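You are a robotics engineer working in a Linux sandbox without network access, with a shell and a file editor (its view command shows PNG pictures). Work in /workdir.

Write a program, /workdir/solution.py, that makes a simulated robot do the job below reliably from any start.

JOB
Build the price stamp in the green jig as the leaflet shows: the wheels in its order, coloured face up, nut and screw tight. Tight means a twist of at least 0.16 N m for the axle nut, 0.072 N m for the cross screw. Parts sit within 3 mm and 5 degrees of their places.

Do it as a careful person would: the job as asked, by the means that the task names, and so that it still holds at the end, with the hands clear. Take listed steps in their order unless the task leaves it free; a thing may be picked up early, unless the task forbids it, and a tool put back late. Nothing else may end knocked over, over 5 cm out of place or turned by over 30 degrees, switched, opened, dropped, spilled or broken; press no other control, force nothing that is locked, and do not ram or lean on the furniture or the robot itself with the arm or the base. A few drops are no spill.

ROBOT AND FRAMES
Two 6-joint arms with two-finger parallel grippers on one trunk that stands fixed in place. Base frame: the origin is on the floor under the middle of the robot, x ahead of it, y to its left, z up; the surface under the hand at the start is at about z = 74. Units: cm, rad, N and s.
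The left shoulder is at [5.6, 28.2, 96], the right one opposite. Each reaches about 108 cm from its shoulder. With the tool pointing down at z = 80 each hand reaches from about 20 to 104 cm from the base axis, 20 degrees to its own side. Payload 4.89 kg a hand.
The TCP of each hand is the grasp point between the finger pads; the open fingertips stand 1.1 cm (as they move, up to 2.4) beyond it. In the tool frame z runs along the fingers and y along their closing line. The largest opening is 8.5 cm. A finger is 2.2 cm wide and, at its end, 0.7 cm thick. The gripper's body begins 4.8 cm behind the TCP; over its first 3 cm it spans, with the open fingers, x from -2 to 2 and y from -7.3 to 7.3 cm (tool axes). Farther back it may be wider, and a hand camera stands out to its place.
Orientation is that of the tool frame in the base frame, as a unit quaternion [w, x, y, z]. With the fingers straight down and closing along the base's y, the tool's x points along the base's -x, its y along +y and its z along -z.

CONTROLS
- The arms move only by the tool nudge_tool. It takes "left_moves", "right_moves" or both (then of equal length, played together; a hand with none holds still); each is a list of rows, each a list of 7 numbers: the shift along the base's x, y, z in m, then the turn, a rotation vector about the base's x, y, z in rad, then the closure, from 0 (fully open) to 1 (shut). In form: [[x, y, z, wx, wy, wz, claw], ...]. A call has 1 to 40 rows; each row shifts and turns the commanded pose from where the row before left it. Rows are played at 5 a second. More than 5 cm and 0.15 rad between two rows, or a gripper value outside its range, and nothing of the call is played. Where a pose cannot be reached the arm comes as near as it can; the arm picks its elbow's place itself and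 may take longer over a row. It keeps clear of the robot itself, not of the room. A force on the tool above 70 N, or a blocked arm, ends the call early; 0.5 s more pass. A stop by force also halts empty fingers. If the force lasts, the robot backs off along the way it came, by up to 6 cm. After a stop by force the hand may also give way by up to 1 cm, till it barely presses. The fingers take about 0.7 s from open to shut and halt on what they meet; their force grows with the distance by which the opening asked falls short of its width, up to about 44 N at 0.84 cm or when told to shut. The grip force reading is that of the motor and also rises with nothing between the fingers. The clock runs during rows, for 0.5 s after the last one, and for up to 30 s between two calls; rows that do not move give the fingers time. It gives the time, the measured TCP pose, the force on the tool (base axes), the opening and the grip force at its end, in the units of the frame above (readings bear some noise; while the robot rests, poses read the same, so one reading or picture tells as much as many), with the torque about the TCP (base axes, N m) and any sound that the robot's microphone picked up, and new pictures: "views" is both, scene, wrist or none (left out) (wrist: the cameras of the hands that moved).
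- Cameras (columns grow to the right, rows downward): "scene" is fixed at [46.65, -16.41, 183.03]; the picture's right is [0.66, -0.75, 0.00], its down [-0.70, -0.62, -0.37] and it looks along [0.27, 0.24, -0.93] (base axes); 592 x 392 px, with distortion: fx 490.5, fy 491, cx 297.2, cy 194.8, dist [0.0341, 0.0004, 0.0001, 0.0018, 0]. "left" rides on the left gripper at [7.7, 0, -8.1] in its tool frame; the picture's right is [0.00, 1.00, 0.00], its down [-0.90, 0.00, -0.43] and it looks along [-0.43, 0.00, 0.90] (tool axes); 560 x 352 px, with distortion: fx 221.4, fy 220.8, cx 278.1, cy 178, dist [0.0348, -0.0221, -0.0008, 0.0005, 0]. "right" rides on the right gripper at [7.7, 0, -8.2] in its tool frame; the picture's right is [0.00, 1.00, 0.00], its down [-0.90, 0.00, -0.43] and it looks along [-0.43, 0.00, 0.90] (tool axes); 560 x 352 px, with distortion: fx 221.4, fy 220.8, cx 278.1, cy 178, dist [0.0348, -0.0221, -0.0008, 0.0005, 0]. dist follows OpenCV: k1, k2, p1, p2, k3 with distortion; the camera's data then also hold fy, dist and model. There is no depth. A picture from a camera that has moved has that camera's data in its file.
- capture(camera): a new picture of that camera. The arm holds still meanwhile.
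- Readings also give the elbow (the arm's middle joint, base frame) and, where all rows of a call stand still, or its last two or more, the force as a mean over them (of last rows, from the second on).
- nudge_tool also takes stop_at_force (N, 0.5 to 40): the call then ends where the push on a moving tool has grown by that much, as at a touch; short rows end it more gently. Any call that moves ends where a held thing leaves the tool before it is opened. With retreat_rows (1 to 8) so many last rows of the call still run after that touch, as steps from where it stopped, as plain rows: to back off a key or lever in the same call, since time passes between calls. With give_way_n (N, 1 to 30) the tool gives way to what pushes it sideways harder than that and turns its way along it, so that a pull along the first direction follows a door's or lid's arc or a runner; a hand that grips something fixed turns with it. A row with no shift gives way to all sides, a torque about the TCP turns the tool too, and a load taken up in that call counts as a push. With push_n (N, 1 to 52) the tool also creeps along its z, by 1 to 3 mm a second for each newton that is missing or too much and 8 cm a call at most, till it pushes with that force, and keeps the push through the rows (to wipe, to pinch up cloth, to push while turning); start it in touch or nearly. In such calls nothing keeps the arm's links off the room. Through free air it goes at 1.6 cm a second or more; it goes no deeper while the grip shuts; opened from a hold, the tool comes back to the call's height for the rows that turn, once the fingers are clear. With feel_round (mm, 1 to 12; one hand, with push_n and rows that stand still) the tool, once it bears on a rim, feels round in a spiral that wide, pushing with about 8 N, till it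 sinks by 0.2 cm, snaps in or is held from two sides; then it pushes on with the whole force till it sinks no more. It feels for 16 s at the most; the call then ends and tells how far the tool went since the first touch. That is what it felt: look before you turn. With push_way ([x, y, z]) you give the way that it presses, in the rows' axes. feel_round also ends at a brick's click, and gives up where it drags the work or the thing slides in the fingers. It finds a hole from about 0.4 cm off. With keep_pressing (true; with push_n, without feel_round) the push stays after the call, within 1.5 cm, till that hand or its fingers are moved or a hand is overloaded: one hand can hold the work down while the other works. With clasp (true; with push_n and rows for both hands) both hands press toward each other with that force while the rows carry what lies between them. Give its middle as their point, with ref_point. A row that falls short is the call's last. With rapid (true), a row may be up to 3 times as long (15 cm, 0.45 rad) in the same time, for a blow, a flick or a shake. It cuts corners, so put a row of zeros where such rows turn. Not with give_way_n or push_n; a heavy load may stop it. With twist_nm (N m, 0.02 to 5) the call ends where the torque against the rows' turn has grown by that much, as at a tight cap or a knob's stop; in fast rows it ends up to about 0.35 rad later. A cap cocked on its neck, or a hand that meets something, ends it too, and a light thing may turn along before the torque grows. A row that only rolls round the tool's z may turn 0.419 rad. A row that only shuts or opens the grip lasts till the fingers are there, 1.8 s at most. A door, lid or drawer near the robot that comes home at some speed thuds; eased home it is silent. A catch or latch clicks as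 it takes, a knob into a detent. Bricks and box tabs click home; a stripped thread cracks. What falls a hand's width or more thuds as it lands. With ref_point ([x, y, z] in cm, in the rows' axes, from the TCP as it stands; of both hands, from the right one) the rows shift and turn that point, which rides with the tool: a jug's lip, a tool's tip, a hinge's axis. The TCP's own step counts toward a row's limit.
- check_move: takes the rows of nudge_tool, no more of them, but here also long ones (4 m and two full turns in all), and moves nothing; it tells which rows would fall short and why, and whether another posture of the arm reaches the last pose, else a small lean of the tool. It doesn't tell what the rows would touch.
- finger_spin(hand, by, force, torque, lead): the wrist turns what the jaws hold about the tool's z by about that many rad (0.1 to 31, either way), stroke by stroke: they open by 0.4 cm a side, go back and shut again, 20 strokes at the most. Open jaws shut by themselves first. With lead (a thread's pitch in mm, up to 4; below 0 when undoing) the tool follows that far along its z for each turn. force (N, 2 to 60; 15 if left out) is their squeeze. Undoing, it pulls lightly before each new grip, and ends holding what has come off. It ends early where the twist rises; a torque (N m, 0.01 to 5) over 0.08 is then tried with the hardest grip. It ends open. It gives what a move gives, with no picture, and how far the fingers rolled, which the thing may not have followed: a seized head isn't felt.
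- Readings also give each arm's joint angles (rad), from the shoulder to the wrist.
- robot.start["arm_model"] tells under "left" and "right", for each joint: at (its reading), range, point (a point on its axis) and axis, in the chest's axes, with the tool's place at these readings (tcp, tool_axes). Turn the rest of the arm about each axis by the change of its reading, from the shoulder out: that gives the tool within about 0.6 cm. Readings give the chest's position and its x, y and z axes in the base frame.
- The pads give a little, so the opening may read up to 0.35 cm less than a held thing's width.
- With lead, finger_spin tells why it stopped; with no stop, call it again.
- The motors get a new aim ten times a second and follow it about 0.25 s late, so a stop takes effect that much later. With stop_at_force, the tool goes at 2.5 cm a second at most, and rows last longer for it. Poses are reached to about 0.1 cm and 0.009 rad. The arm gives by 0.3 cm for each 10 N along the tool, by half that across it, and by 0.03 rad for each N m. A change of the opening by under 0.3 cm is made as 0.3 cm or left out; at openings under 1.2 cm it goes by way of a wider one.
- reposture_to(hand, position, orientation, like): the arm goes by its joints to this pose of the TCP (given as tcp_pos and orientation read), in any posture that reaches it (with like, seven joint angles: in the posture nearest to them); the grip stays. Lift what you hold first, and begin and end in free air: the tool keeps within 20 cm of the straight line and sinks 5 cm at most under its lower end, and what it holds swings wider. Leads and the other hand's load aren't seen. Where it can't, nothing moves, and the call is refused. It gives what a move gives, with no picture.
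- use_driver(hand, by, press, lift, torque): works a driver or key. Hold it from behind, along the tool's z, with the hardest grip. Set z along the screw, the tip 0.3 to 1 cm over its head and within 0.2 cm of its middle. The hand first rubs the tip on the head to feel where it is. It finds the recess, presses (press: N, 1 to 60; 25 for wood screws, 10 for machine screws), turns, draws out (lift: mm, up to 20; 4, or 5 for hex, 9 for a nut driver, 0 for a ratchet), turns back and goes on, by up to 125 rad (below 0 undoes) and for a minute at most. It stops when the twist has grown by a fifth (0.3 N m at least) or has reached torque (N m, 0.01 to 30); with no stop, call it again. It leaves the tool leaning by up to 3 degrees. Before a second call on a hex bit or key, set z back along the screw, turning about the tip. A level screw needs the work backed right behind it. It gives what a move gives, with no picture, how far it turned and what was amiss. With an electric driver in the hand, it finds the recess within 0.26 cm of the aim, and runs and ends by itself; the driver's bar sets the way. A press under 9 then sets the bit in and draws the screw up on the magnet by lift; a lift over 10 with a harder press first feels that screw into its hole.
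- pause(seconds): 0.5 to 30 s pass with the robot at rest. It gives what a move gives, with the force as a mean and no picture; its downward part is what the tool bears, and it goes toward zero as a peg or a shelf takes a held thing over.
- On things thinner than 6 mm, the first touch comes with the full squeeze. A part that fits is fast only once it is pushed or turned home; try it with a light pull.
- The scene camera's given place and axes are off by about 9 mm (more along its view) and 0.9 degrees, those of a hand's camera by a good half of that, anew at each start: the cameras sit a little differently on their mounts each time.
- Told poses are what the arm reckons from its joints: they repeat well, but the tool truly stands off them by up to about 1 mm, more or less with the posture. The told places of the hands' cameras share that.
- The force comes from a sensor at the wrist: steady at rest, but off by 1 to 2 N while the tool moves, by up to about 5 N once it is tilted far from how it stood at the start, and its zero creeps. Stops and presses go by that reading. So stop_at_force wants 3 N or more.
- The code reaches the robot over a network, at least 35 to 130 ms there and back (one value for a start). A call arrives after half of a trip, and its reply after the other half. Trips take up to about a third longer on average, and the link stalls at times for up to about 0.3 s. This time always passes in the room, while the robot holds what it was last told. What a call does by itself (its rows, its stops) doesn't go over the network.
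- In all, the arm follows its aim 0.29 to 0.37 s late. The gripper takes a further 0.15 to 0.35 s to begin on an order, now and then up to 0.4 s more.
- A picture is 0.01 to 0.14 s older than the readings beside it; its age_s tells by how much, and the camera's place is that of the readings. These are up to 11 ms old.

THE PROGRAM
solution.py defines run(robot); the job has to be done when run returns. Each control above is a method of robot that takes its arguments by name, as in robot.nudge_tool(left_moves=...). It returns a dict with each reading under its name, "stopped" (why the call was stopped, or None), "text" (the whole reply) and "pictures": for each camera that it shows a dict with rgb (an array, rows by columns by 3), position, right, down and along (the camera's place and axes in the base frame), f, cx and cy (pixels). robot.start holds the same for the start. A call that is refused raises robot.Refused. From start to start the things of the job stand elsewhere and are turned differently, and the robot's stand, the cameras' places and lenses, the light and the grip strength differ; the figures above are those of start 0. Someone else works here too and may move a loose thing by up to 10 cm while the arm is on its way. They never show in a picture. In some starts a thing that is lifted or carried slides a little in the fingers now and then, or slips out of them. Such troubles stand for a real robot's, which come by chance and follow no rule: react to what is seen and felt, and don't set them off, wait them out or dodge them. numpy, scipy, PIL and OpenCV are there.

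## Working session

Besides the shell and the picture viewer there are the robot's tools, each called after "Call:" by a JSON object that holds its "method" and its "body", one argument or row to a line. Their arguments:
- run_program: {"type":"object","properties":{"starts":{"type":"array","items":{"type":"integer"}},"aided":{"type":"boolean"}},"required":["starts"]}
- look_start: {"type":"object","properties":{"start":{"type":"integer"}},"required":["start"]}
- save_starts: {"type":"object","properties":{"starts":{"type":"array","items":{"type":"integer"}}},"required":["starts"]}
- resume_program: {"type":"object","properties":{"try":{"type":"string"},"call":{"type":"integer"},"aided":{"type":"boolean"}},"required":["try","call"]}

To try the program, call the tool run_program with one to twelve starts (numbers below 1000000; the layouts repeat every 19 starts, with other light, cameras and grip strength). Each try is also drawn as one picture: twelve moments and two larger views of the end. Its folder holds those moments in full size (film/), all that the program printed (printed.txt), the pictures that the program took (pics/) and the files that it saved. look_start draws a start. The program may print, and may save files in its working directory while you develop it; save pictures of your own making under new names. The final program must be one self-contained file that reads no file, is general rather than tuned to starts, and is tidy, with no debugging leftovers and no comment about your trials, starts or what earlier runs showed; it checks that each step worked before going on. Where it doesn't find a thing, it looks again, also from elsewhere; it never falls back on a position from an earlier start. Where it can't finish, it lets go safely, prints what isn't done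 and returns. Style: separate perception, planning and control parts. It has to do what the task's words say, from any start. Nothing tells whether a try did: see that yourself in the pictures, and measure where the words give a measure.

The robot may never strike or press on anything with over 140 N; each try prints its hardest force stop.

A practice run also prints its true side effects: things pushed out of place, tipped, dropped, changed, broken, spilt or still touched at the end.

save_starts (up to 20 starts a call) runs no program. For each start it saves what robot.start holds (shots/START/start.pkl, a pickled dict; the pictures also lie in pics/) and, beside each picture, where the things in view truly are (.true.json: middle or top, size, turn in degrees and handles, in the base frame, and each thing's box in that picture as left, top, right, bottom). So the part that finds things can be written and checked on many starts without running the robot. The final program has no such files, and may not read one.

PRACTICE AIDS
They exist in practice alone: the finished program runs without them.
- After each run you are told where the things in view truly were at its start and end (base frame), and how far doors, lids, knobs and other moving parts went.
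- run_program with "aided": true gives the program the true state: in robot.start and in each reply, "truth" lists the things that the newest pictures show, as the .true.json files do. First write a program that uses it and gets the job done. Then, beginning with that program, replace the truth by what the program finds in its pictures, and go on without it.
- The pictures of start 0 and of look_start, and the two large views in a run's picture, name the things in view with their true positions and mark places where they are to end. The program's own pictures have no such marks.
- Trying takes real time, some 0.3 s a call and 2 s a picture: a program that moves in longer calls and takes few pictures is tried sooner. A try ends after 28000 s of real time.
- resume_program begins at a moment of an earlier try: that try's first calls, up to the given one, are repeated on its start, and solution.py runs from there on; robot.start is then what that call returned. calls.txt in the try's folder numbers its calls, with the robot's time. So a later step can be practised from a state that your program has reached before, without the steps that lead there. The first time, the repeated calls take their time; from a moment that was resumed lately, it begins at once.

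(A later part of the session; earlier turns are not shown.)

View /workdir/tmp/a.png

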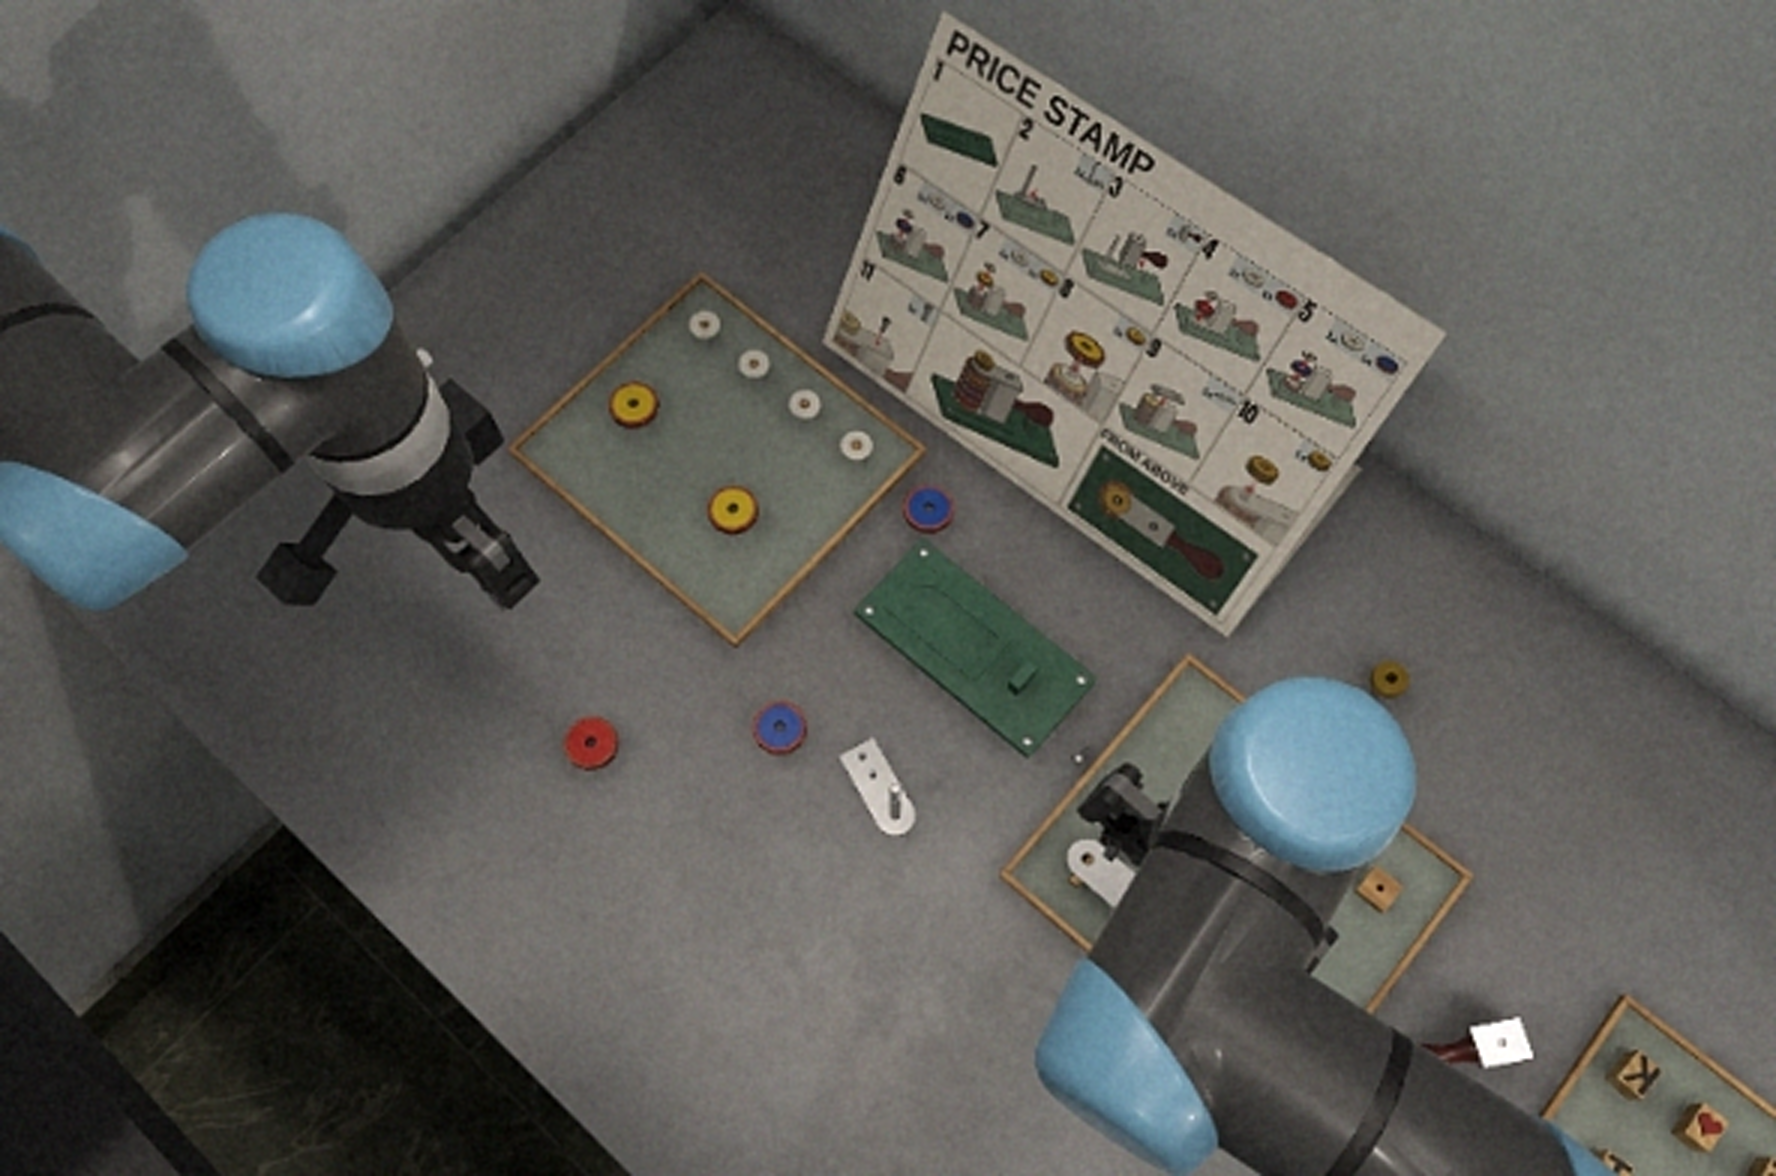

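View /workdir/tmp/b.png

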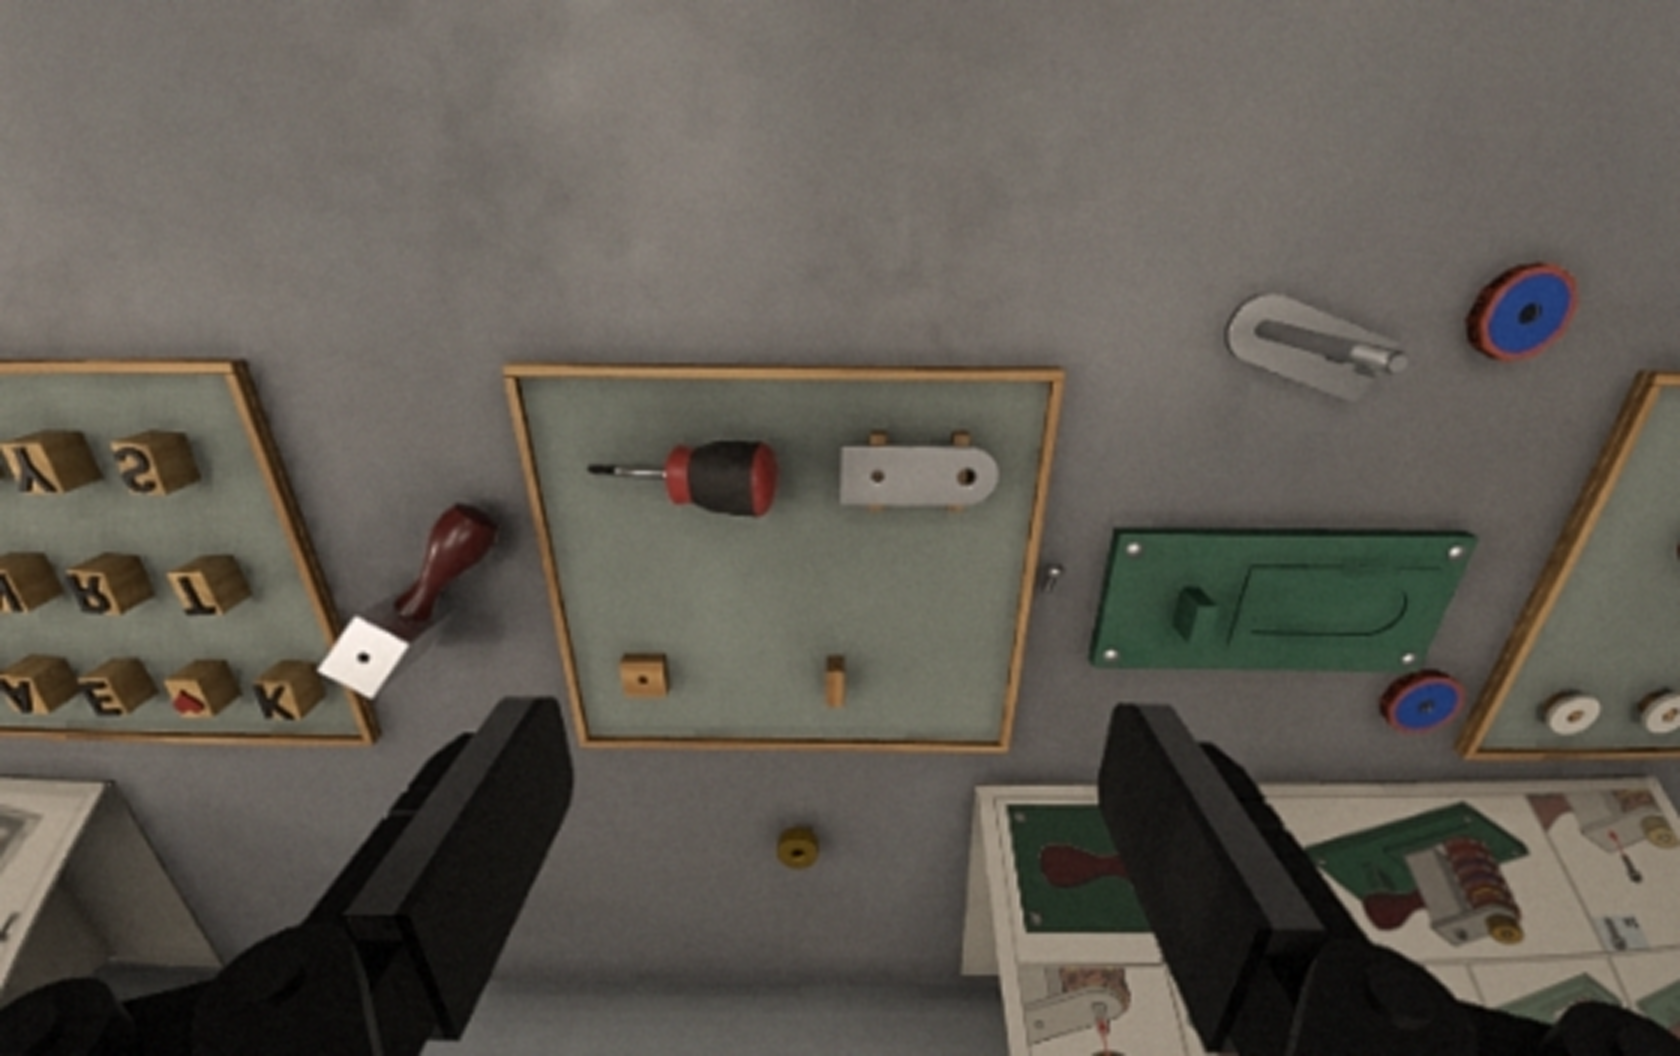

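```bash
cd /workdir; python3 -c "
import cv2, numpy as np
for k,rng in enumerate([range(0,6),range(6,12),range(12,18)]):
    ims=[cv2.resize(cv2.imread(f'shots/{i}/pics/000_scene.png'),None,fx=1.5,fy=1.5,interpolation=cv2.INTER_CUBIC) for i in rng]
    for im,i in zip(ims,rng): cv2.putText(im,str(i),(10,30),0,1,(0,255,255),2)
    cv2.imwrite(f'tmp/m{k}.png',np.vstack([np.hstack(ims[j:j+2]) for j in (0,2,4)]))
"
python3 - <<'E'
import json,glob,pickle
for i in range(19):
    d=pickle.load(open(f'/workdir/shots/{i}/start.pkl','rb'))
    print('==',i,d['left_tcp_pos'],d['right_tcp_pos'],d['chest position'],d['pictures']['scene']['position'])
    t=json.load(open(f'/workdir/shots/{i}/pics/000_scene.true.json'))['things']
    for o in sorted(t,key=lambda o:o['name']): print('   ',o['name'],o['centre'],o['size'],o['yaw'],o['tilt'],o['foot_top_z'])
E
```

```text
== 0 [55.93, 27.18, 99.41] [68.66, -19.85, 98.95] [0.02, -0.01, 95.99] [ 46.65 -16.41 183.03]
    axle nut [98.8, -22.4, 74.7] [2.8, 2.8, 1.4] 62.0 0 [74.0, 75.4]
    axle plate [66.3, 1.4, 78.2] [7.6, 3.0, 8.5] 71.0 0 [74.0, 82.5]
    cover plate [72.3, -16.0, 75.5] [7.6, 3.0, 0.4] -90.0 0 [75.3, 75.7]
    cross screw [78.6, -8.4, 74.3] [0.9, 0.9, 1.8] -65.0 80 [73.6, 75.1]
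    frame tray [78.8, -22.5, 75.1] [26.0, 23.0, 2.2] -90.0 0 [74.0, 76.2]
    handle block [78.2, -40.8, 76.5] [9.5, 2.8, 6.2] 143.0 18 [72.1, 80.9]
    spacer [86.4, 39.2, 75.5] [2.6, 2.6, 0.4] -90.0 0 [75.3, 75.7]
    spacer [86.4, 33.4, 75.5] [2.6, 2.6, 0.4] -90.0 0 [75.3, 75.7]
    spacer [86.4, 27.6, 75.5] [2.6, 2.6, 0.4] -90.0 0 [75.3, 75.7]
    spacer [86.4, 21.8, 75.5] [2.6, 2.6, 0.4] -90.0 0 [75.3, 75.7]
    stubby screwdriver [72.3, -27.5, 76.1] [9.5, 3.6, 3.3] -90.0 0 [74.5, 77.8]
    type wheel [54.4, 20.3, 74.4] [4.1, 3.9, 0.9] -22.0 0 [74.0, 74.9]
    type wheel [86.4, 13.9, 74.4] [4.1, 3.9, 0.9] -33.0 0 [74.0, 74.9]
    type wheel [64.8, 10.4, 74.4] [4.1, 3.9, 0.9] -62.0 0 [74.0, 74.9]
    type wheel [75.6, 25.6, 74.9] [4.1, 3.9, 0.9] 166.0 0 [74.5, 75.4]
    type wheel [77.1, 38.5, 74.9] [4.1, 3.9, 0.9] -127.0 0 [74.5, 75.4]
== 1 [57.38, 34.86, 103.88] [68.02, -24.52, 104.3] [-0.01, 0.0, 96.01] [ 26.29 -41.86 156.15]
    axle nut [80.3, -33.6, 74.7] [2.8, 2.8, 1.4] -59.0 0 [74.0, 75.4]
    axle plate [74.8, -13.3, 78.7] [7.6, 3.0, 8.5] -76.0 0 [74.5, 83.0]
    cover plate [69.3, -8.6, 75.5] [7.6, 3.0, 0.4] -91.0 0 [75.3, 75.7]
    cross screw [59.2, -32.3, 74.3] [0.9, 0.9, 1.8] 126.0 80 [73.6, 75.1]
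    frame tray [75.7, -15.3, 75.1] [26.0, 23.0, 2.2] -91.0 0 [74.0, 76.2]
    handle block [54.1, 2.8, 76.5] [9.5, 2.8, 6.2] -123.0 18 [72.1, 80.9]
    spacer [81.4, 44.2, 75.5] [2.6, 2.6, 0.4] -90.0 0 [75.3, 75.7]
    spacer [81.4, 38.4, 75.5] [2.6, 2.6, 0.4] -90.0 0 [75.3, 75.7]
    spacer [81.4, 32.6, 75.5] [2.6, 2.6, 0.4] -90.0 0 [75.3, 75.7]
    spacer [81.4, 26.8, 75.5] [2.6, 2.6, 0.4] -90.0 0 [75.3, 75.7]
    stubby screwdriver [69.1, -20.1, 76.1] [9.5, 3.6, 3.3] -91.0 0 [74.5, 77.8]
    type wheel [84.0, 12.5, 74.4] [4.1, 3.9, 0.9] 117.0 0 [74.0, 74.9]
    type wheel [100.1, 37.2, 74.4] [4.1, 3.9, 0.9] 114.0 0 [74.0, 74.9]
    type wheel [64.8, 12.6, 74.4] [4.1, 3.9, 0.9] -137.0 0 [74.0, 74.9]
    type wheel [66.5, 34.4, 74.9] [4.1, 3.9, 0.9] -14.0 0 [74.5, 75.4]
    type wheel [80.2, 56.9, 74.4] [4.1, 3.9, 0.9] -114.0 0 [74.0, 74.9]
== 2 [46.95, 37.37, 107.94] [55.12, -10.17, 107.13] [0.01, 0.01, 96.01] [ 36.68  33.24 180.59]
    axle nut [60.9, 1.8, 74.7] [2.8, 2.8, 1.4] 110.0 0 [74.0, 75.4]
    axle plate [65.0, -15.8, 78.7] [7.6, 3.0, 8.5] -78.0 0 [74.5, 83.0]
    cover plate [58.8, -16.8, 75.5] [7.6, 3.0, 0.4] -78.0 0 [75.3, 75.7]
    cross screw [93.0, -16.5, 74.4] [0.9, 0.9, 1.8] -12.0 79 [73.7, 75.0]
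    frame tray [66.5, -21.8, 75.1] [26.0, 23.0, 2.2] -78.0 0 [74.0, 76.2]
    handle block [75.6, 14.8, 76.9] [9.5, 2.8, 6.2] -148.0 5 [73.5, 80.4]
    spacer [76.4, 44.2, 75.5] [2.6, 2.6, 0.4] -90.0 0 [75.3, 75.7]
    spacer [76.4, 38.4, 75.5] [2.6, 2.6, 0.4] -90.0 0 [75.3, 75.7]
    spacer [76.4, 32.6, 75.5] [2.6, 2.6, 0.4] -90.0 0 [75.3, 75.7]
    spacer [76.4, 26.8, 75.5] [2.6, 2.6, 0.4] -90.0 0 [75.3, 75.7]
    stubby screwdriver [61.1, -28.1, 76.1] [9.5, 3.6, 3.3] -78.0 0 [74.5, 77.8]
    type wheel [62.5, 33.2, 74.9] [4.1, 3.9, 0.9] 91.0 0 [74.5, 75.4]
    type wheel [44.2, 24.1, 74.4] [4.1, 3.9, 0.9] 119.0 0 [74.0, 74.9]
    type wheel [51.8, 14.4, 74.4] [4.1, 3.9, 0.9] -161.0 0 [74.0, 74.9]
    type wheel [60.3, 16.1, 74.4] [4.1, 3.9, 0.9] -137.0 0 [74.0, 74.9]
    type wheel [81.8, 56.7, 74.4] [4.1, 3.9, 0.9] -13.0 0 [74.0, 74.9]
== 3 [68.85, 41.33, 102.42] [57.33, -18.3, 101.68] [0.02, 0.01, 95.99] [ 25.98  10.12 180.17]
    axle nut [65.9, -41.8, 74.7] [2.8, 2.8, 1.4] -29.0 0 [74.0, 75.4]
    axle plate [54.9, -10.2, 78.2] [7.6, 3.0, 8.5] -164.0 0 [74.0, 82.5]
    cover plate [63.5, -16.6, 75.5] [7.6, 3.0, 0.4] -92.0 0 [75.3, 75.7]
    cross screw [67.1, -27.8, 74.8] [0.9, 0.9, 1.8] -111.0 80 [74.1, 75.6]
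    handle block [73.6, -28.7, 77.0] [9.5, 2.8, 6.2] -119.0 18 [72.6, 81.4]
    spacer [73.6, 44.0, 75.5] [2.6, 2.6, 0.4] -89.0 0 [75.3, 75.7]
    spacer [73.7, 38.2, 75.5] [2.6, 2.6, 0.4] -89.0 0 [75.3, 75.7]
    spacer [73.8, 32.4, 75.5] [2.6, 2.6, 0.4] -89.0 0 [75.3, 75.7]
    spacer [73.9, 26.6, 75.5] [2.6, 2.6, 0.4] -89.0 0 [75.3, 75.7]
    stubby screwdriver [63.1, -28.1, 76.1] [9.5, 3.6, 3.3] -92.0 0 [74.5, 77.8]
    type wheel [86.1, 39.3, 74.4] [4.1, 3.9, 0.9] -48.0 0 [74.0, 74.9]
    type wheel [74.7, 20.1, 74.4] [4.1, 3.9, 0.9] -73.0 0 [74.0, 74.9]
    type wheel [51.7, -1.1, 74.4] [4.1, 3.9, 0.9] 88.0 0 [74.0, 74.9]
    type wheel [59.8, 1.5, 74.4] [4.1, 3.9, 0.9] -148.0 0 [74.0, 74.9]
    type wheel [52.4, 9.5, 74.4] [4.1, 3.9, 0.9] -82.0 0 [74.0, 74.9]
    type wheel tray [66.2, 35.2, 74.8] [26.0, 23.0, 1.7] -89.0 0 [74.0, 75.7]
== 4 [52.21, 38.84, 100.78] [62.06, -21.21, 108.03] [0.01, -0.01, 95.98] [ 23.16 -83.18 124.85]
    axle nut [58.1, -11.2, 74.7] [2.8, 2.8, 1.4] -156.0 0 [74.0, 75.4]
    axle plate [83.4, -7.4, 78.2] [7.6, 3.0, 8.5] -171.0 0 [74.0, 82.5]
    cover plate [67.3, -16.0, 75.5] [7.6, 3.0, 0.4] -90.0 0 [75.3, 75.7]
    cross screw [90.6, -24.9, 74.4] [0.9, 0.9, 1.8] -159.0 79 [73.7, 75.0]
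    handle block [88.6, -41.4, 76.5] [9.5, 2.8, 6.2] -157.0 18 [72.1, 80.9]
    spacer [81.4, 39.2, 75.5] [2.6, 2.6, 0.4] -90.0 0 [75.3, 75.7]
    spacer [81.4, 33.4, 75.5] [2.6, 2.6, 0.4] -90.0 0 [75.3, 75.7]
    spacer [81.4, 27.6, 75.5] [2.6, 2.6, 0.4] -90.0 0 [75.3, 75.7]
    spacer [81.4, 21.8, 75.5] [2.6, 2.6, 0.4] -90.0 0 [75.3, 75.7]
    stubby screwdriver [67.3, -27.5, 76.1] [9.5, 3.6, 3.3] -90.0 0 [74.5, 77.8]
    type wheel [56.4, 2.5, 74.4] [4.1, 3.9, 0.9] -20.0 0 [74.0, 74.9]
    type wheel [60.0, 31.8, 74.4] [4.1, 3.9, 0.9] -67.0 0 [74.0, 74.9]
    type wheel [95.9, 39.6, 74.4] [4.1, 3.9, 0.9] 175.0 0 [74.0, 74.9]
    type wheel [82.8, 49.1, 74.4] [4.1, 3.9, 0.9] -124.0 0 [74.0, 74.9]
    type wheel [54.8, 38.3, 74.4] [4.1, 3.9, 0.9] -83.0 0 [74.0, 74.9]
    type wheel tray [73.8, 30.5, 74.8] [26.0, 23.0, 1.7] -90.0 0 [74.0, 75.7]
== 5 [54.94, 31.37, 99.87] [68.38, -24.99, 101.68] [-0.01, -0.01, 96.0] [ 12.13 -56.05 137.84]
    axle nut [69.1, -36.9, 75.2] [2.8, 2.8, 1.4] -88.0 3 [74.5, 76.0]
    axle plate [78.4, -5.3, 78.2] [7.6, 3.0, 8.5] -30.0 0 [74.0, 82.5]
    cover plate [56.6, -18.8, 75.5] [7.6, 3.0, 0.4] -90.0 0 [75.3, 75.7]
    cross screw [77.9, -30.0, 74.4] [0.9, 0.9, 1.8] -50.0 79 [73.7, 75.0]
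    frame tray [63.1, -25.3, 75.1] [26.0, 23.0, 2.2] -90.0 0 [74.0, 76.2]
    handle block [60.1, -1.1, 76.5] [9.5, 2.8, 6.2] -71.0 18 [72.1, 80.9]
    spacer [77.4, 34.9, 75.5] [2.6, 2.6, 0.4] -92.0 0 [75.3, 75.7]
    spacer [77.1, 29.1, 75.5] [2.6, 2.6, 0.4] -92.0 0 [75.3, 75.7]
    spacer [76.9, 23.4, 75.5] [2.6, 2.6, 0.4] -92.0 0 [75.3, 75.7]
    spacer [76.7, 17.6, 75.5] [2.6, 2.6, 0.4] -92.0 0 [75.3, 75.7]
    stubby screwdriver [56.5, -30.3, 76.1] [9.5, 3.6, 3.3] -90.0 0 [74.5, 77.8]
    type wheel [70.2, 26.5, 74.9] [4.1, 3.9, 0.9] -92.0 0 [74.5, 75.4]
    type wheel [71.4, 49.6, 74.4] [4.1, 3.9, 0.9] -158.0 0 [74.0, 74.9]
    type wheel [45.9, 17.1, 74.4] [4.1, 3.9, 0.9] 89.0 0 [74.0, 74.9]
    type wheel [66.0, 34.0, 74.9] [4.1, 3.9, 0.9] 87.0 0 [74.5, 75.4]
    type wheel [81.8, 45.8, 74.4] [4.1, 3.9, 0.9] -119.0 0 [74.0, 74.9]
== 6 [63.35, 35.04, 103.64] [57.56, -18.7, 106.51] [-0.0, 0.01, 96.0] [ 16.78  -1.26 183.57]
    axle nut [45.7, -6.8, 74.7] [2.8, 2.8, 1.4] 61.0 0 [74.0, 75.4]
    axle plate [66.1, -22.8, 78.7] [7.6, 3.0, 8.5] 76.0 0 [74.5, 83.0]
    cover plate [58.6, -21.7, 75.5] [7.6, 3.0, 0.4] -92.0 0 [75.3, 75.7]
    cross screw [66.5, -47.1, 74.3] [0.9, 0.9, 1.8] 167.0 80 [73.6, 75.1]
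    handle block [60.0, -3.3, 76.9] [9.5, 2.8, 6.2] -19.0 7 [73.3, 80.5]
    spacer [71.4, 34.2, 75.5] [2.6, 2.6, 0.4] -90.0 0 [75.3, 75.7]
    spacer [71.4, 28.4, 75.5] [2.6, 2.6, 0.4] -90.0 0 [75.3, 75.7]
    spacer [71.4, 22.6, 75.5] [2.6, 2.6, 0.4] -90.0 0 [75.3, 75.7]
    spacer [71.4, 16.8, 75.5] [2.6, 2.6, 0.4] -90.0 0 [75.3, 75.7]
    stubby screwdriver [58.3, -33.2, 76.1] [9.5, 3.6, 3.3] -92.0 0 [74.5, 77.8]
    type wheel [72.5, 7.5, 74.4] [4.1, 3.9, 0.9] -36.0 0 [74.0, 74.9]
    type wheel [50.7, 4.5, 74.4] [4.1, 3.9, 0.9] 115.0 0 [74.0, 74.9]
    type wheel [91.2, 31.8, 74.4] [4.1, 3.9, 0.9] 105.0 0 [74.0, 74.9]
    type wheel [42.0, 8.8, 74.4] [4.1, 3.9, 0.9] 120.0 0 [74.0, 74.9]
    type wheel [83.5, 40.7, 74.4] [4.1, 3.9, 0.9] 40.0 0 [74.0, 74.9]
    type wheel tray [63.8, 25.5, 74.8] [26.0, 23.0, 1.7] -90.0 0 [74.0, 75.7]
== 7 [61.18, 22.29, 103.58] [59.97, -25.67, 99.69] [0.0, 0.01, 95.99] [ 46.9  -11.82 181.77]
    axle nut [75.8, -28.8, 75.2] [2.8, 2.8, 1.4] -43.0 0 [74.5, 75.9]
    axle plate [76.0, -16.6, 78.7] [7.6, 3.0, 8.5] -14.0 0 [74.5, 83.0]
    cover plate [62.8, -17.0, 75.5] [7.6, 3.0, 0.4] -93.0 0 [75.3, 75.7]
    cross screw [61.9, -45.0, 74.3] [0.9, 0.9, 1.8] 129.0 80 [73.6, 75.1]
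    frame tray [68.9, -23.9, 75.1] [26.0, 23.0, 2.2] -93.0 0 [74.0, 76.2]
    handle block [57.0, -15.3, 76.9] [9.5, 2.8, 6.2] -74.0 7 [73.2, 80.5]
    spacer [81.9, 36.7, 75.5] [2.6, 2.6, 0.4] -85.0 0 [75.3, 75.7]
    spacer [82.4, 31.0, 75.5] [2.6, 2.6, 0.4] -85.0 0 [75.3, 75.7]
    spacer [82.9, 25.2, 75.5] [2.6, 2.6, 0.4] -85.0 0 [75.3, 75.7]
    spacer [83.5, 19.4, 75.5] [2.6, 2.6, 0.4] -85.0 0 [75.3, 75.7]
    stubby screwdriver [62.1, -28.5, 76.1] [9.5, 3.6, 3.3] -93.0 0 [74.5, 77.8]
    type wheel [72.4, 29.1, 74.9] [4.1, 3.9, 0.9] 108.0 0 [74.5, 75.4]
    type wheel [85.0, -0.1, 74.4] [4.1, 3.9, 0.9] -97.0 0 [74.0, 74.9]
    type wheel [76.5, 17.7, 74.9] [4.1, 3.9, 0.9] 15.0 0 [74.5, 75.4]
    type wheel [65.1, -2.2, 74.4] [4.1, 3.9, 0.9] 105.0 0 [74.0, 74.9]
    type wheel [65.1, 7.5, 74.4] [4.1, 3.9, 0.9] -146.0 0 [74.0, 74.9]
== 8 [59.61, 30.56, 107.67] [66.56, -25.11, 100.38] [0.01, 0.0, 96.01] [ 25.77 -64.21 135.25]
    axle nut [52.3, -5.6, 74.7] [2.8, 2.8, 1.4] -129.0 0 [74.0, 75.4]
    axle plate [74.5, -14.7, 78.2] [7.6, 3.0, 8.5] -169.0 0 [74.0, 82.5]
    cover plate [46.1, -24.0, 75.5] [7.6, 3.0, 0.4] -80.0 0 [75.3, 75.7]
    cross screw [60.5, -20.3, 74.8] [0.9, 0.9, 1.8] -85.0 80 [74.1, 75.6]
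    frame tray [53.7, -29.3, 75.1] [26.0, 23.0, 2.2] -80.0 0 [74.0, 76.2]
    handle block [56.2, -25.8, 77.5] [9.5, 2.8, 6.2] 22.0 2 [74.3, 80.8]
    spacer [61.2, 33.2, 75.5] [2.6, 2.6, 0.4] -90.0 0 [75.3, 75.7]
    spacer [61.2, 27.4, 75.5] [2.6, 2.6, 0.4] -90.0 0 [75.3, 75.7]
    spacer [61.1, 21.6, 75.5] [2.6, 2.6, 0.4] -90.0 0 [75.3, 75.7]
    spacer [61.1, 15.8, 75.5] [2.6, 2.6, 0.4] -90.0 0 [75.3, 75.7]
    stubby screwdriver [48.1, -35.3, 76.1] [9.5, 3.6, 3.3] -80.0 0 [74.5, 77.8]
    type wheel [55.8, 0.8, 74.4] [4.1, 3.9, 0.9] -51.0 0 [74.0, 74.9]
    type wheel [68.7, 38.0, 74.4] [4.1, 3.9, 0.9] 41.0 0 [74.0, 74.9]
    type wheel [45.6, 4.1, 74.4] [4.1, 3.9, 0.9] -48.0 0 [74.0, 74.9]
    type wheel [45.7, 21.7, 74.9] [4.1, 3.9, 0.9] 29.0 0 [74.5, 75.4]
    type wheel [73.7, -1.7, 74.4] [4.1, 3.9, 0.9] 87.0 0 [74.0, 74.9]
== 9 [63.28, 31.27, 105.43] [54.89, -28.42, 103.05] [0.01, 0.01, 95.99] [ 3.5210e+01 -1.3000e-01  1.8997e+02]
    axle nut [94.5, -41.4, 74.7] [2.8, 2.8, 1.4] 101.0 0 [74.0, 75.4]
    axle plate [83.9, -8.2, 78.2] [7.6, 3.0, 8.5] 59.0 0 [74.0, 82.5]
    cover plate [67.3, -21.0, 75.5] [7.6, 3.0, 0.4] -90.0 0 [75.3, 75.7]
    cross screw [87.4, -15.3, 74.4] [0.9, 0.9, 1.8] 75.0 79 [73.7, 75.0]
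    handle block [82.4, 4.0, 76.5] [9.5, 2.8, 6.2] -121.0 18 [72.1, 80.9]
    spacer [81.4, 34.2, 75.5] [2.6, 2.6, 0.4] -90.0 0 [75.3, 75.7]
    spacer [81.4, 28.4, 75.5] [2.6, 2.6, 0.4] -90.0 0 [75.3, 75.7]
    spacer [81.4, 22.6, 75.5] [2.6, 2.6, 0.4] -90.0 0 [75.3, 75.7]
    spacer [81.4, 16.8, 75.5] [2.6, 2.6, 0.4] -90.0 0 [75.3, 75.7]
    stubby screwdriver [67.3, -32.5, 76.1] [9.5, 3.6, 3.3] -90.0 0 [74.5, 77.8]
    type wheel [74.3, 20.4, 74.9] [4.1, 3.9, 0.9] 97.0 0 [74.5, 75.4]
    type wheel [52.4, 30.1, 74.4] [4.1, 3.9, 0.9] -61.0 0 [74.0, 74.9]
    type wheel [62.6, -9.5, 74.4] [4.1, 3.9, 0.9] -109.0 0 [74.0, 74.9]
    type wheel [58.0, 5.0, 74.4] [4.1, 3.9, 0.9] -134.0 0 [74.0, 74.9]
    type wheel [76.4, 45.8, 74.4] [4.1, 3.9, 0.9] 40.0 0 [74.0, 74.9]
    type wheel tray [73.8, 25.5, 74.8] [26.0, 23.0, 1.7] -90.0 0 [74.0, 75.7]
== 10 [49.74, 25.95, 108.54] [53.84, -15.79, 107.65] [0.01, -0.01, 96.0] [ 18.48 -31.11 170.81]
    axle nut [81.9, -25.2, 74.7] [2.8, 2.8, 1.4] 148.0 0 [74.0, 75.4]
    axle plate [47.9, 4.4, 78.2] [7.6, 3.0, 8.5] -94.0 0 [74.0, 82.5]
    cover plate [52.3, -15.6, 75.5] [7.6, 3.0, 0.4] -80.0 0 [75.3, 75.7]
    cross screw [57.0, -19.3, 74.8] [0.9, 0.9, 1.8] -168.0 80 [74.1, 75.6]
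    frame tray [59.9, -20.9, 75.1] [26.0, 23.0, 2.2] -80.0 0 [74.0, 76.2]
    handle block [44.6, -15.6, 76.9] [9.5, 2.8, 6.2] -11.0 8 [73.2, 80.5]
    spacer [65.1, 43.6, 75.5] [2.6, 2.6, 0.4] -111.0 0 [75.3, 75.7]
    spacer [63.1, 38.1, 75.5] [2.6, 2.6, 0.4] -111.0 0 [75.3, 75.7]
    spacer [61.0, 32.7, 75.5] [2.6, 2.6, 0.4] -111.0 0 [75.3, 75.7]
    spacer [59.0, 27.3, 75.5] [2.6, 2.6, 0.4] -111.0 0 [75.3, 75.7]
    stubby screwdriver [54.3, -26.9, 76.1] [9.5, 3.6, 3.3] -80.0 0 [74.5, 77.8]
    type wheel [55.1, 13.8, 74.4] [4.1, 3.9, 0.9] -114.0 0 [74.0, 74.9]
    type wheel [45.5, 30.5, 74.9] [4.1, 3.9, 0.9] 114.0 0 [74.5, 75.4]
    type wheel [52.4, 47.7, 74.9] [4.1, 3.9, 0.9] 151.0 0 [74.5, 75.4]
    type wheel [56.5, 2.5, 74.4] [4.1, 3.9, 0.9] 137.0 0 [74.0, 74.9]
    type wheel [54.8, 37.3, 74.9] [4.1, 3.9, 0.9] 84.0 0 [74.5, 75.4]
== 11 [50.15, 51.02, 109.3] [56.01, -2.72, 101.77] [-0.0, -0.0, 96.0] [ 34.72  13.48 181.18]
    axle nut [65.4, 2.8, 74.7] [2.8, 2.8, 1.4] 153.0 0 [74.0, 75.4]
    axle plate [50.7, 3.7, 78.2] [7.6, 3.0, 8.5] -177.0 0 [74.0, 82.5]
    cover plate [53.2, -9.4, 75.5] [7.6, 3.0, 0.4] -86.0 0 [75.3, 75.7]
    cross screw [69.9, -23.9, 74.8] [0.9, 0.9, 1.8] -48.0 80 [74.1, 75.6]
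    frame tray [60.1, -15.5, 75.1] [26.0, 23.0, 2.2] -86.0 0 [74.0, 76.2]
    handle block [76.9, 13.8, 76.8] [9.5, 2.8, 6.2] 129.0 9 [73.0, 80.6]
    spacer [75.2, 49.7, 75.5] [2.6, 2.6, 0.4] -89.0 0 [75.3, 75.7]
    spacer [75.3, 43.9, 75.5] [2.6, 2.6, 0.4] -89.0 0 [75.3, 75.7]
    spacer [75.5, 38.1, 75.5] [2.6, 2.6, 0.4] -89.0 0 [75.3, 75.7]
    spacer [75.6, 32.3, 75.5] [2.6, 2.6, 0.4] -89.0 0 [75.3, 75.7]
    stubby screwdriver [53.9, -20.9, 76.1] [9.5, 3.6, 3.3] -86.0 0 [74.5, 77.8]
    type wheel [61.8, 61.0, 74.4] [4.1, 3.9, 0.9] 57.0 0 [74.0, 74.9]
    type wheel [59.6, 20.5, 74.4] [4.1, 3.9, 0.9] 173.0 0 [74.0, 74.9]
    type wheel [67.5, 40.7, 74.9] [4.1, 3.9, 0.9] 166.0 0 [74.5, 75.4]
    type wheel [48.2, 15.8, 74.4] [4.1, 3.9, 0.9] 123.0 0 [74.0, 74.9]
    type wheel [96.1, 47.0, 74.4] [4.1, 3.9, 0.9] -153.0 0 [74.0, 74.9]
== 12 [57.37, 34.03, 100.66] [58.17, -22.06, 99.57] [-0.0, -0.01, 96.0] [ 28.6  -67.47 181.81]
    axle nut [93.8, -26.8, 74.7] [2.8, 2.8, 1.4] -26.0 0 [74.0, 75.4]
    axle plate [79.8, -11.0, 78.2] [7.6, 3.0, 8.5] 10.0 0 [74.0, 82.5]
    cover plate [69.3, -20.9, 75.5] [7.6, 3.0, 0.4] -85.0 0 [75.3, 75.7]
    cross screw [79.8, -36.4, 74.9] [0.9, 0.9, 1.8] -107.0 79 [74.2, 75.5]
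    handle block [70.6, -3.1, 76.5] [9.5, 2.8, 6.2] 75.0 18 [72.1, 80.9]
    spacer [75.8, 37.7, 75.5] [2.6, 2.6, 0.4] -91.0 0 [75.3, 75.7]
    spacer [75.7, 31.9, 75.5] [2.6, 2.6, 0.4] -91.0 0 [75.3, 75.7]
    spacer [75.6, 26.1, 75.5] [2.6, 2.6, 0.4] -91.0 0 [75.3, 75.7]
    spacer [75.5, 20.3, 75.5] [2.6, 2.6, 0.4] -91.0 0 [75.3, 75.7]
    stubby screwdriver [70.3, -32.3, 76.1] [9.5, 3.6, 3.3] -85.0 0 [74.5, 77.8]
    type wheel [106.3, 31.4, 74.4] [4.1, 3.9, 0.9] -37.0 0 [74.0, 74.9]
    type wheel [93.1, 45.2, 74.4] [4.1, 3.9, 0.9] -168.0 0 [74.0, 74.9]
    type wheel [68.9, 11.4, 74.4] [4.1, 3.9, 0.9] -3.0 0 [74.0, 74.9]
    type wheel [89.4, 33.9, 74.4] [4.1, 3.9, 0.9] 69.0 0 [74.0, 74.9]
    type wheel [87.9, 16.7, 74.4] [4.1, 3.9, 0.9] 54.0 0 [74.0, 74.9]
    type wheel tray [68.0, 29.1, 74.8] [26.0, 23.0, 1.7] -91.0 0 [74.0, 75.7]
== 13 [69.74, 40.24, 100.64] [59.44, -19.97, 103.95] [0.01, 0.01, 96.0] [ 31.36  10.28 185.53]
    axle nut [60.6, -22.8, 75.2] [2.8, 2.8, 1.4] -1.0 0 [74.5, 75.9]
    axle plate [52.0, -3.0, 78.2] [7.6, 3.0, 8.5] -74.0 0 [74.0, 82.5]
    cover plate [54.9, -20.6, 75.5] [7.6, 3.0, 0.4] -75.0 0 [75.3, 75.7]
    cross screw [65.6, -12.6, 74.8] [0.9, 0.9, 1.8] 66.0 80 [74.1, 75.6]
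    handle block [83.6, -33.5, 76.5] [9.5, 2.8, 6.2] -152.0 18 [72.1, 80.9]
    spacer [73.4, 40.9, 75.5] [2.6, 2.6, 0.4] -94.0 0 [75.3, 75.7]
    spacer [72.9, 35.1, 75.5] [2.6, 2.6, 0.4] -94.0 0 [75.3, 75.7]
    spacer [72.5, 29.3, 75.5] [2.6, 2.6, 0.4] -94.0 0 [75.3, 75.7]
    spacer [72.1, 23.6, 75.5] [2.6, 2.6, 0.4] -94.0 0 [75.3, 75.7]
    stubby screwdriver [58.0, -31.7, 76.1] [9.5, 3.6, 3.3] -75.0 0 [74.5, 77.8]
    type wheel [73.0, 12.8, 74.4] [4.1, 3.9, 0.9] -12.0 0 [74.0, 74.9]
    type wheel [55.5, 13.6, 74.4] [4.1, 3.9, 0.9] 49.0 0 [74.0, 74.9]
    type wheel [47.7, 43.1, 74.4] [4.1, 3.9, 0.9] -52.0 0 [74.0, 74.9]
    type wheel [72.3, -0.6, 74.4] [4.1, 3.9, 0.9] -157.0 0 [74.0, 74.9]
    type wheel [43.4, 10.3, 74.4] [4.1, 3.9, 0.9] -134.0 0 [74.0, 74.9]
    type wheel tray [65.2, 32.8, 74.8] [26.0, 23.0, 1.7] -94.0 0 [74.0, 75.7]
== 14 [63.32, 29.38, 107.75] [69.95, -27.08, 102.07] [-0.01, -0.01, 96.0] [ 45.15  -1.88 179.8 ]
    axle nut [78.1, -27.1, 75.2] [2.8, 2.8, 1.4] -84.0 3 [74.4, 76.0]
    axle plate [69.9, -29.6, 78.7] [7.6, 3.0, 8.5] 66.0 0 [74.5, 83.0]
    cover plate [62.3, -22.4, 75.5] [7.6, 3.0, 0.4] -101.0 0 [75.3, 75.7]
    cross screw [63.3, -40.1, 74.9] [0.9, 0.9, 1.8] -122.0 79 [74.2, 75.5]
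    frame tray [67.5, -30.0, 75.1] [26.0, 23.0, 2.2] -101.0 0 [74.0, 76.2]
    handle block [70.7, -6.8, 76.5] [9.5, 2.8, 6.2] -126.0 18 [72.1, 80.9]
    spacer [86.8, 31.6, 75.5] [2.6, 2.6, 0.4] -89.0 0 [75.3, 75.7]
    spacer [86.9, 25.8, 75.5] [2.6, 2.6, 0.4] -89.0 0 [75.3, 75.7]
    spacer [86.9, 20.0, 75.5] [2.6, 2.6, 0.4] -89.0 0 [75.3, 75.7]
    spacer [87.0, 14.2, 75.5] [2.6, 2.6, 0.4] -89.0 0 [75.3, 75.7]
    stubby screwdriver [60.2, -33.7, 76.1] [9.5, 3.6, 3.3] -101.0 0 [74.5, 77.8]
    type wheel [65.2, 5.1, 74.4] [4.1, 3.9, 0.9] 87.0 0 [74.0, 74.9]
    type wheel [69.9, 44.4, 74.4] [4.1, 3.9, 0.9] 145.0 0 [74.0, 74.9]
    type wheel [105.0, 32.2, 74.4] [4.1, 3.9, 0.9] 57.0 0 [74.0, 74.9]
    type wheel [76.6, 13.2, 74.9] [4.1, 3.9, 0.9] -32.0 0 [74.5, 75.4]
    type wheel [61.4, 13.6, 74.4] [4.1, 3.9, 0.9] 72.0 0 [74.0, 74.9]
== 15 [67.63, 35.17, 102.0] [55.06, -10.55, 108.6] [0.01, -0.0, 96.0] [ 25.14   3.27 183.53]
    axle nut [84.3, 2.8, 74.7] [2.8, 2.8, 1.4] -57.0 0 [74.0, 75.4]
    axle plate [56.7, -19.0, 78.2] [7.6, 3.0, 8.5] -85.0 0 [74.0, 82.5]
    cover plate [67.3, -16.0, 75.5] [7.6, 3.0, 0.4] -90.0 0 [75.3, 75.7]
    cross screw [67.8, 0.4, 74.4] [0.9, 0.9, 1.8] -51.0 79 [73.7, 75.0]
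    handle block [92.0, -28.4, 76.5] [9.5, 2.8, 6.2] 63.0 18 [72.1, 80.9]
    spacer [82.6, 37.5, 75.5] [2.6, 2.6, 0.4] -90.0 0 [75.3, 75.7]
    spacer [82.6, 31.7, 75.5] [2.6, 2.6, 0.4] -90.0 0 [75.3, 75.7]
    spacer [82.6, 25.9, 75.5] [2.6, 2.6, 0.4] -90.0 0 [75.3, 75.7]
    spacer [82.7, 20.1, 75.5] [2.6, 2.6, 0.4] -90.0 0 [75.3, 75.7]
    stubby screwdriver [67.3, -27.5, 76.1] [9.5, 3.6, 3.3] -90.0 0 [74.5, 77.8]
    type wheel [66.1, 33.7, 74.9] [4.1, 3.9, 0.9] 105.0 0 [74.5, 75.4]
    type wheel [85.6, 44.2, 74.4] [4.1, 3.9, 0.9] -95.0 0 [74.0, 74.9]
    type wheel [55.5, 28.3, 74.4] [4.1, 3.9, 0.9] 93.0 0 [74.0, 74.9]
    type wheel [51.5, 18.0, 74.4] [4.1, 3.9, 0.9] 125.0 0 [74.0, 74.9]
    type wheel [66.5, 11.6, 74.4] [4.1, 3.9, 0.9] -166.0 0 [74.0, 74.9]
    type wheel tray [75.0, 28.7, 74.8] [26.0, 23.0, 1.7] -90.0 0 [74.0, 75.7]
== 16 [57.14, 30.94, 101.22] [70.28, -28.61, 100.1] [-0.01, 0.01, 96.01] [ 39.04 -12.61 180.57]
    axle nut [84.8, -7.9, 74.7] [2.8, 2.8, 1.4] 152.0 0 [74.0, 75.4]
    axle plate [87.7, -28.0, 78.2] [7.6, 3.0, 8.5] -86.0 0 [74.0, 82.5]
    cover plate [63.8, -20.6, 75.5] [7.6, 3.0, 0.4] -82.0 0 [75.3, 75.7]
    cross screw [67.4, -21.8, 74.9] [0.9, 0.9, 1.8] 74.0 79 [74.2, 75.5]
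    frame tray [71.1, -26.2, 75.1] [26.0, 23.0, 2.2] -82.0 0 [74.0, 76.2]
    handle block [60.7, -3.5, 76.5] [9.5, 2.8, 6.2] -24.0 18 [72.1, 80.9]
    spacer [81.6, 40.4, 75.5] [2.6, 2.6, 0.4] -88.0 0 [75.3, 75.7]
    spacer [81.8, 34.6, 75.5] [2.6, 2.6, 0.4] -88.0 0 [75.3, 75.7]
    spacer [82.0, 28.8, 75.5] [2.6, 2.6, 0.4] -88.0 0 [75.3, 75.7]
    spacer [82.3, 23.0, 75.5] [2.6, 2.6, 0.4] -88.0 0 [75.3, 75.7]
    stubby screwdriver [65.3, -32.0, 76.1] [9.5, 3.6, 3.3] -82.0 0 [74.5, 77.8]
    type wheel [51.9, 11.9, 74.4] [4.1, 3.9, 0.9] -83.0 0 [74.0, 74.9]
    type wheel [68.7, 22.8, 74.9] [4.1, 3.9, 0.9] 81.0 0 [74.5, 75.4]
    type wheel [57.0, 36.3, 74.4] [4.1, 3.9, 0.9] -44.0 0 [74.0, 74.9]
    type wheel [83.8, 12.9, 74.4] [4.1, 3.9, 0.9] 62.0 0 [74.0, 74.9]
    type wheel [97.1, 35.8, 74.4] [4.1, 3.9, 0.9] -153.0 0 [74.0, 74.9]
== 17 [61.4, 37.2, 103.46] [54.48, -13.12, 102.07] [-0.0, 0.0, 96.0] [ 23.46 -76.05 143.45]
    axle nut [59.5, -13.1, 75.2] [2.8, 2.8, 1.4] -70.0 0 [74.5, 75.9]
    axle plate [55.8, -24.2, 78.7] [7.6, 3.0, 8.5] 119.0 0 [74.5, 83.0]
    cover plate [47.2, -19.0, 75.5] [7.6, 3.0, 0.4] -69.0 0 [75.3, 75.7]
    cross screw [77.1, -49.0, 74.3] [0.9, 0.9, 1.8] -81.0 80 [73.6, 75.1]
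    frame tray [55.6, -22.7, 75.1] [26.0, 23.0, 2.2] -69.0 0 [74.0, 76.2]
    handle block [69.8, -25.0, 76.7] [9.5, 2.8, 6.2] -133.0 13 [72.6, 80.7]
    spacer [76.4, 34.2, 75.5] [2.6, 2.6, 0.4] -90.0 0 [75.3, 75.7]
    spacer [76.4, 28.4, 75.5] [2.6, 2.6, 0.4] -90.0 0 [75.3, 75.7]
    spacer [76.4, 22.6, 75.5] [2.6, 2.6, 0.4] -90.0 0 [75.3, 75.7]
    spacer [76.4, 16.8, 75.5] [2.6, 2.6, 0.4] -90.0 0 [75.3, 75.7]
    stubby screwdriver [51.4, -29.7, 76.1] [9.5, 3.6, 3.3] -69.0 0 [74.5, 77.8]
    type wheel [60.3, 18.7, 74.9] [4.1, 3.9, 0.9] 147.0 0 [74.5, 75.4]
    type wheel [66.7, 43.0, 74.4] [4.1, 3.9, 0.9] -179.0 0 [74.0, 74.9]
    type wheel [77.9, -9.2, 74.4] [4.1, 3.9, 0.9] -81.0 0 [74.0, 74.9]
    type wheel [88.2, 37.1, 74.4] [4.1, 3.9, 0.9] 30.0 0 [74.0, 74.9]
    type wheel [39.6, 19.7, 74.4] [4.1, 3.9, 0.9] 70.0 0 [74.0, 74.9]
== 18 [58.34, 33.63, 108.79] [52.87, -18.62, 104.33] [0.0, -0.02, 96.02] [ 41.61 -26.56 182.38]
    axle nut [55.9, 2.0, 74.7] [2.8, 2.8, 1.4] -158.0 0 [74.0, 75.4]
    axle plate [89.8, -29.0, 78.2] [7.6, 3.0, 8.5] 129.0 0 [74.0, 82.5]
    cover plate [67.3, -16.0, 75.5] [7.6, 3.0, 0.4] -90.0 0 [75.3, 75.7]
    cross screw [84.9, -41.0, 74.4] [0.9, 0.9, 1.8] 90.0 79 [73.7, 75.0]
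    handle block [80.8, -3.5, 76.9] [9.5, 2.8, 6.2] 134.0 7 [73.2, 80.5]
    spacer [78.3, 42.4, 75.5] [2.6, 2.6, 0.4] -96.0 0 [75.3, 75.7]
    spacer [77.7, 36.6, 75.5] [2.6, 2.6, 0.4] -96.0 0 [75.3, 75.7]
    spacer [77.1, 30.9, 75.5] [2.6, 2.6, 0.4] -96.0 0 [75.3, 75.7]
    spacer [76.4, 25.1, 75.5] [2.6, 2.6, 0.4] -96.0 0 [75.3, 75.7]
    stubby screwdriver [67.3, -27.5, 76.1] [9.5, 3.6, 3.3] -90.0 0 [74.5, 77.8]
    type wheel [54.4, 8.9, 74.4] [4.1, 3.9, 0.9] 38.0 0 [74.0, 74.9]
    type wheel [97.6, 38.4, 74.4] [4.1, 3.9, 0.9] -126.0 0 [74.0, 74.9]
    type wheel [83.6, 13.8, 74.4] [4.1, 3.9, 0.9] 97.0 0 [74.0, 74.9]
    type wheel [66.2, -2.1, 74.4] [4.1, 3.9, 0.9] -153.0 0 [74.0, 74.9]
    type wheel [64.3, 15.3, 74.4] [4.1, 3.9, 0.9] 65.0 0 [74.0, 74.9]
    type wheel tray [69.8, 34.6, 74.8] [26.0, 23.0, 1.7] -96.0 0 [74.0, 75.7]
```

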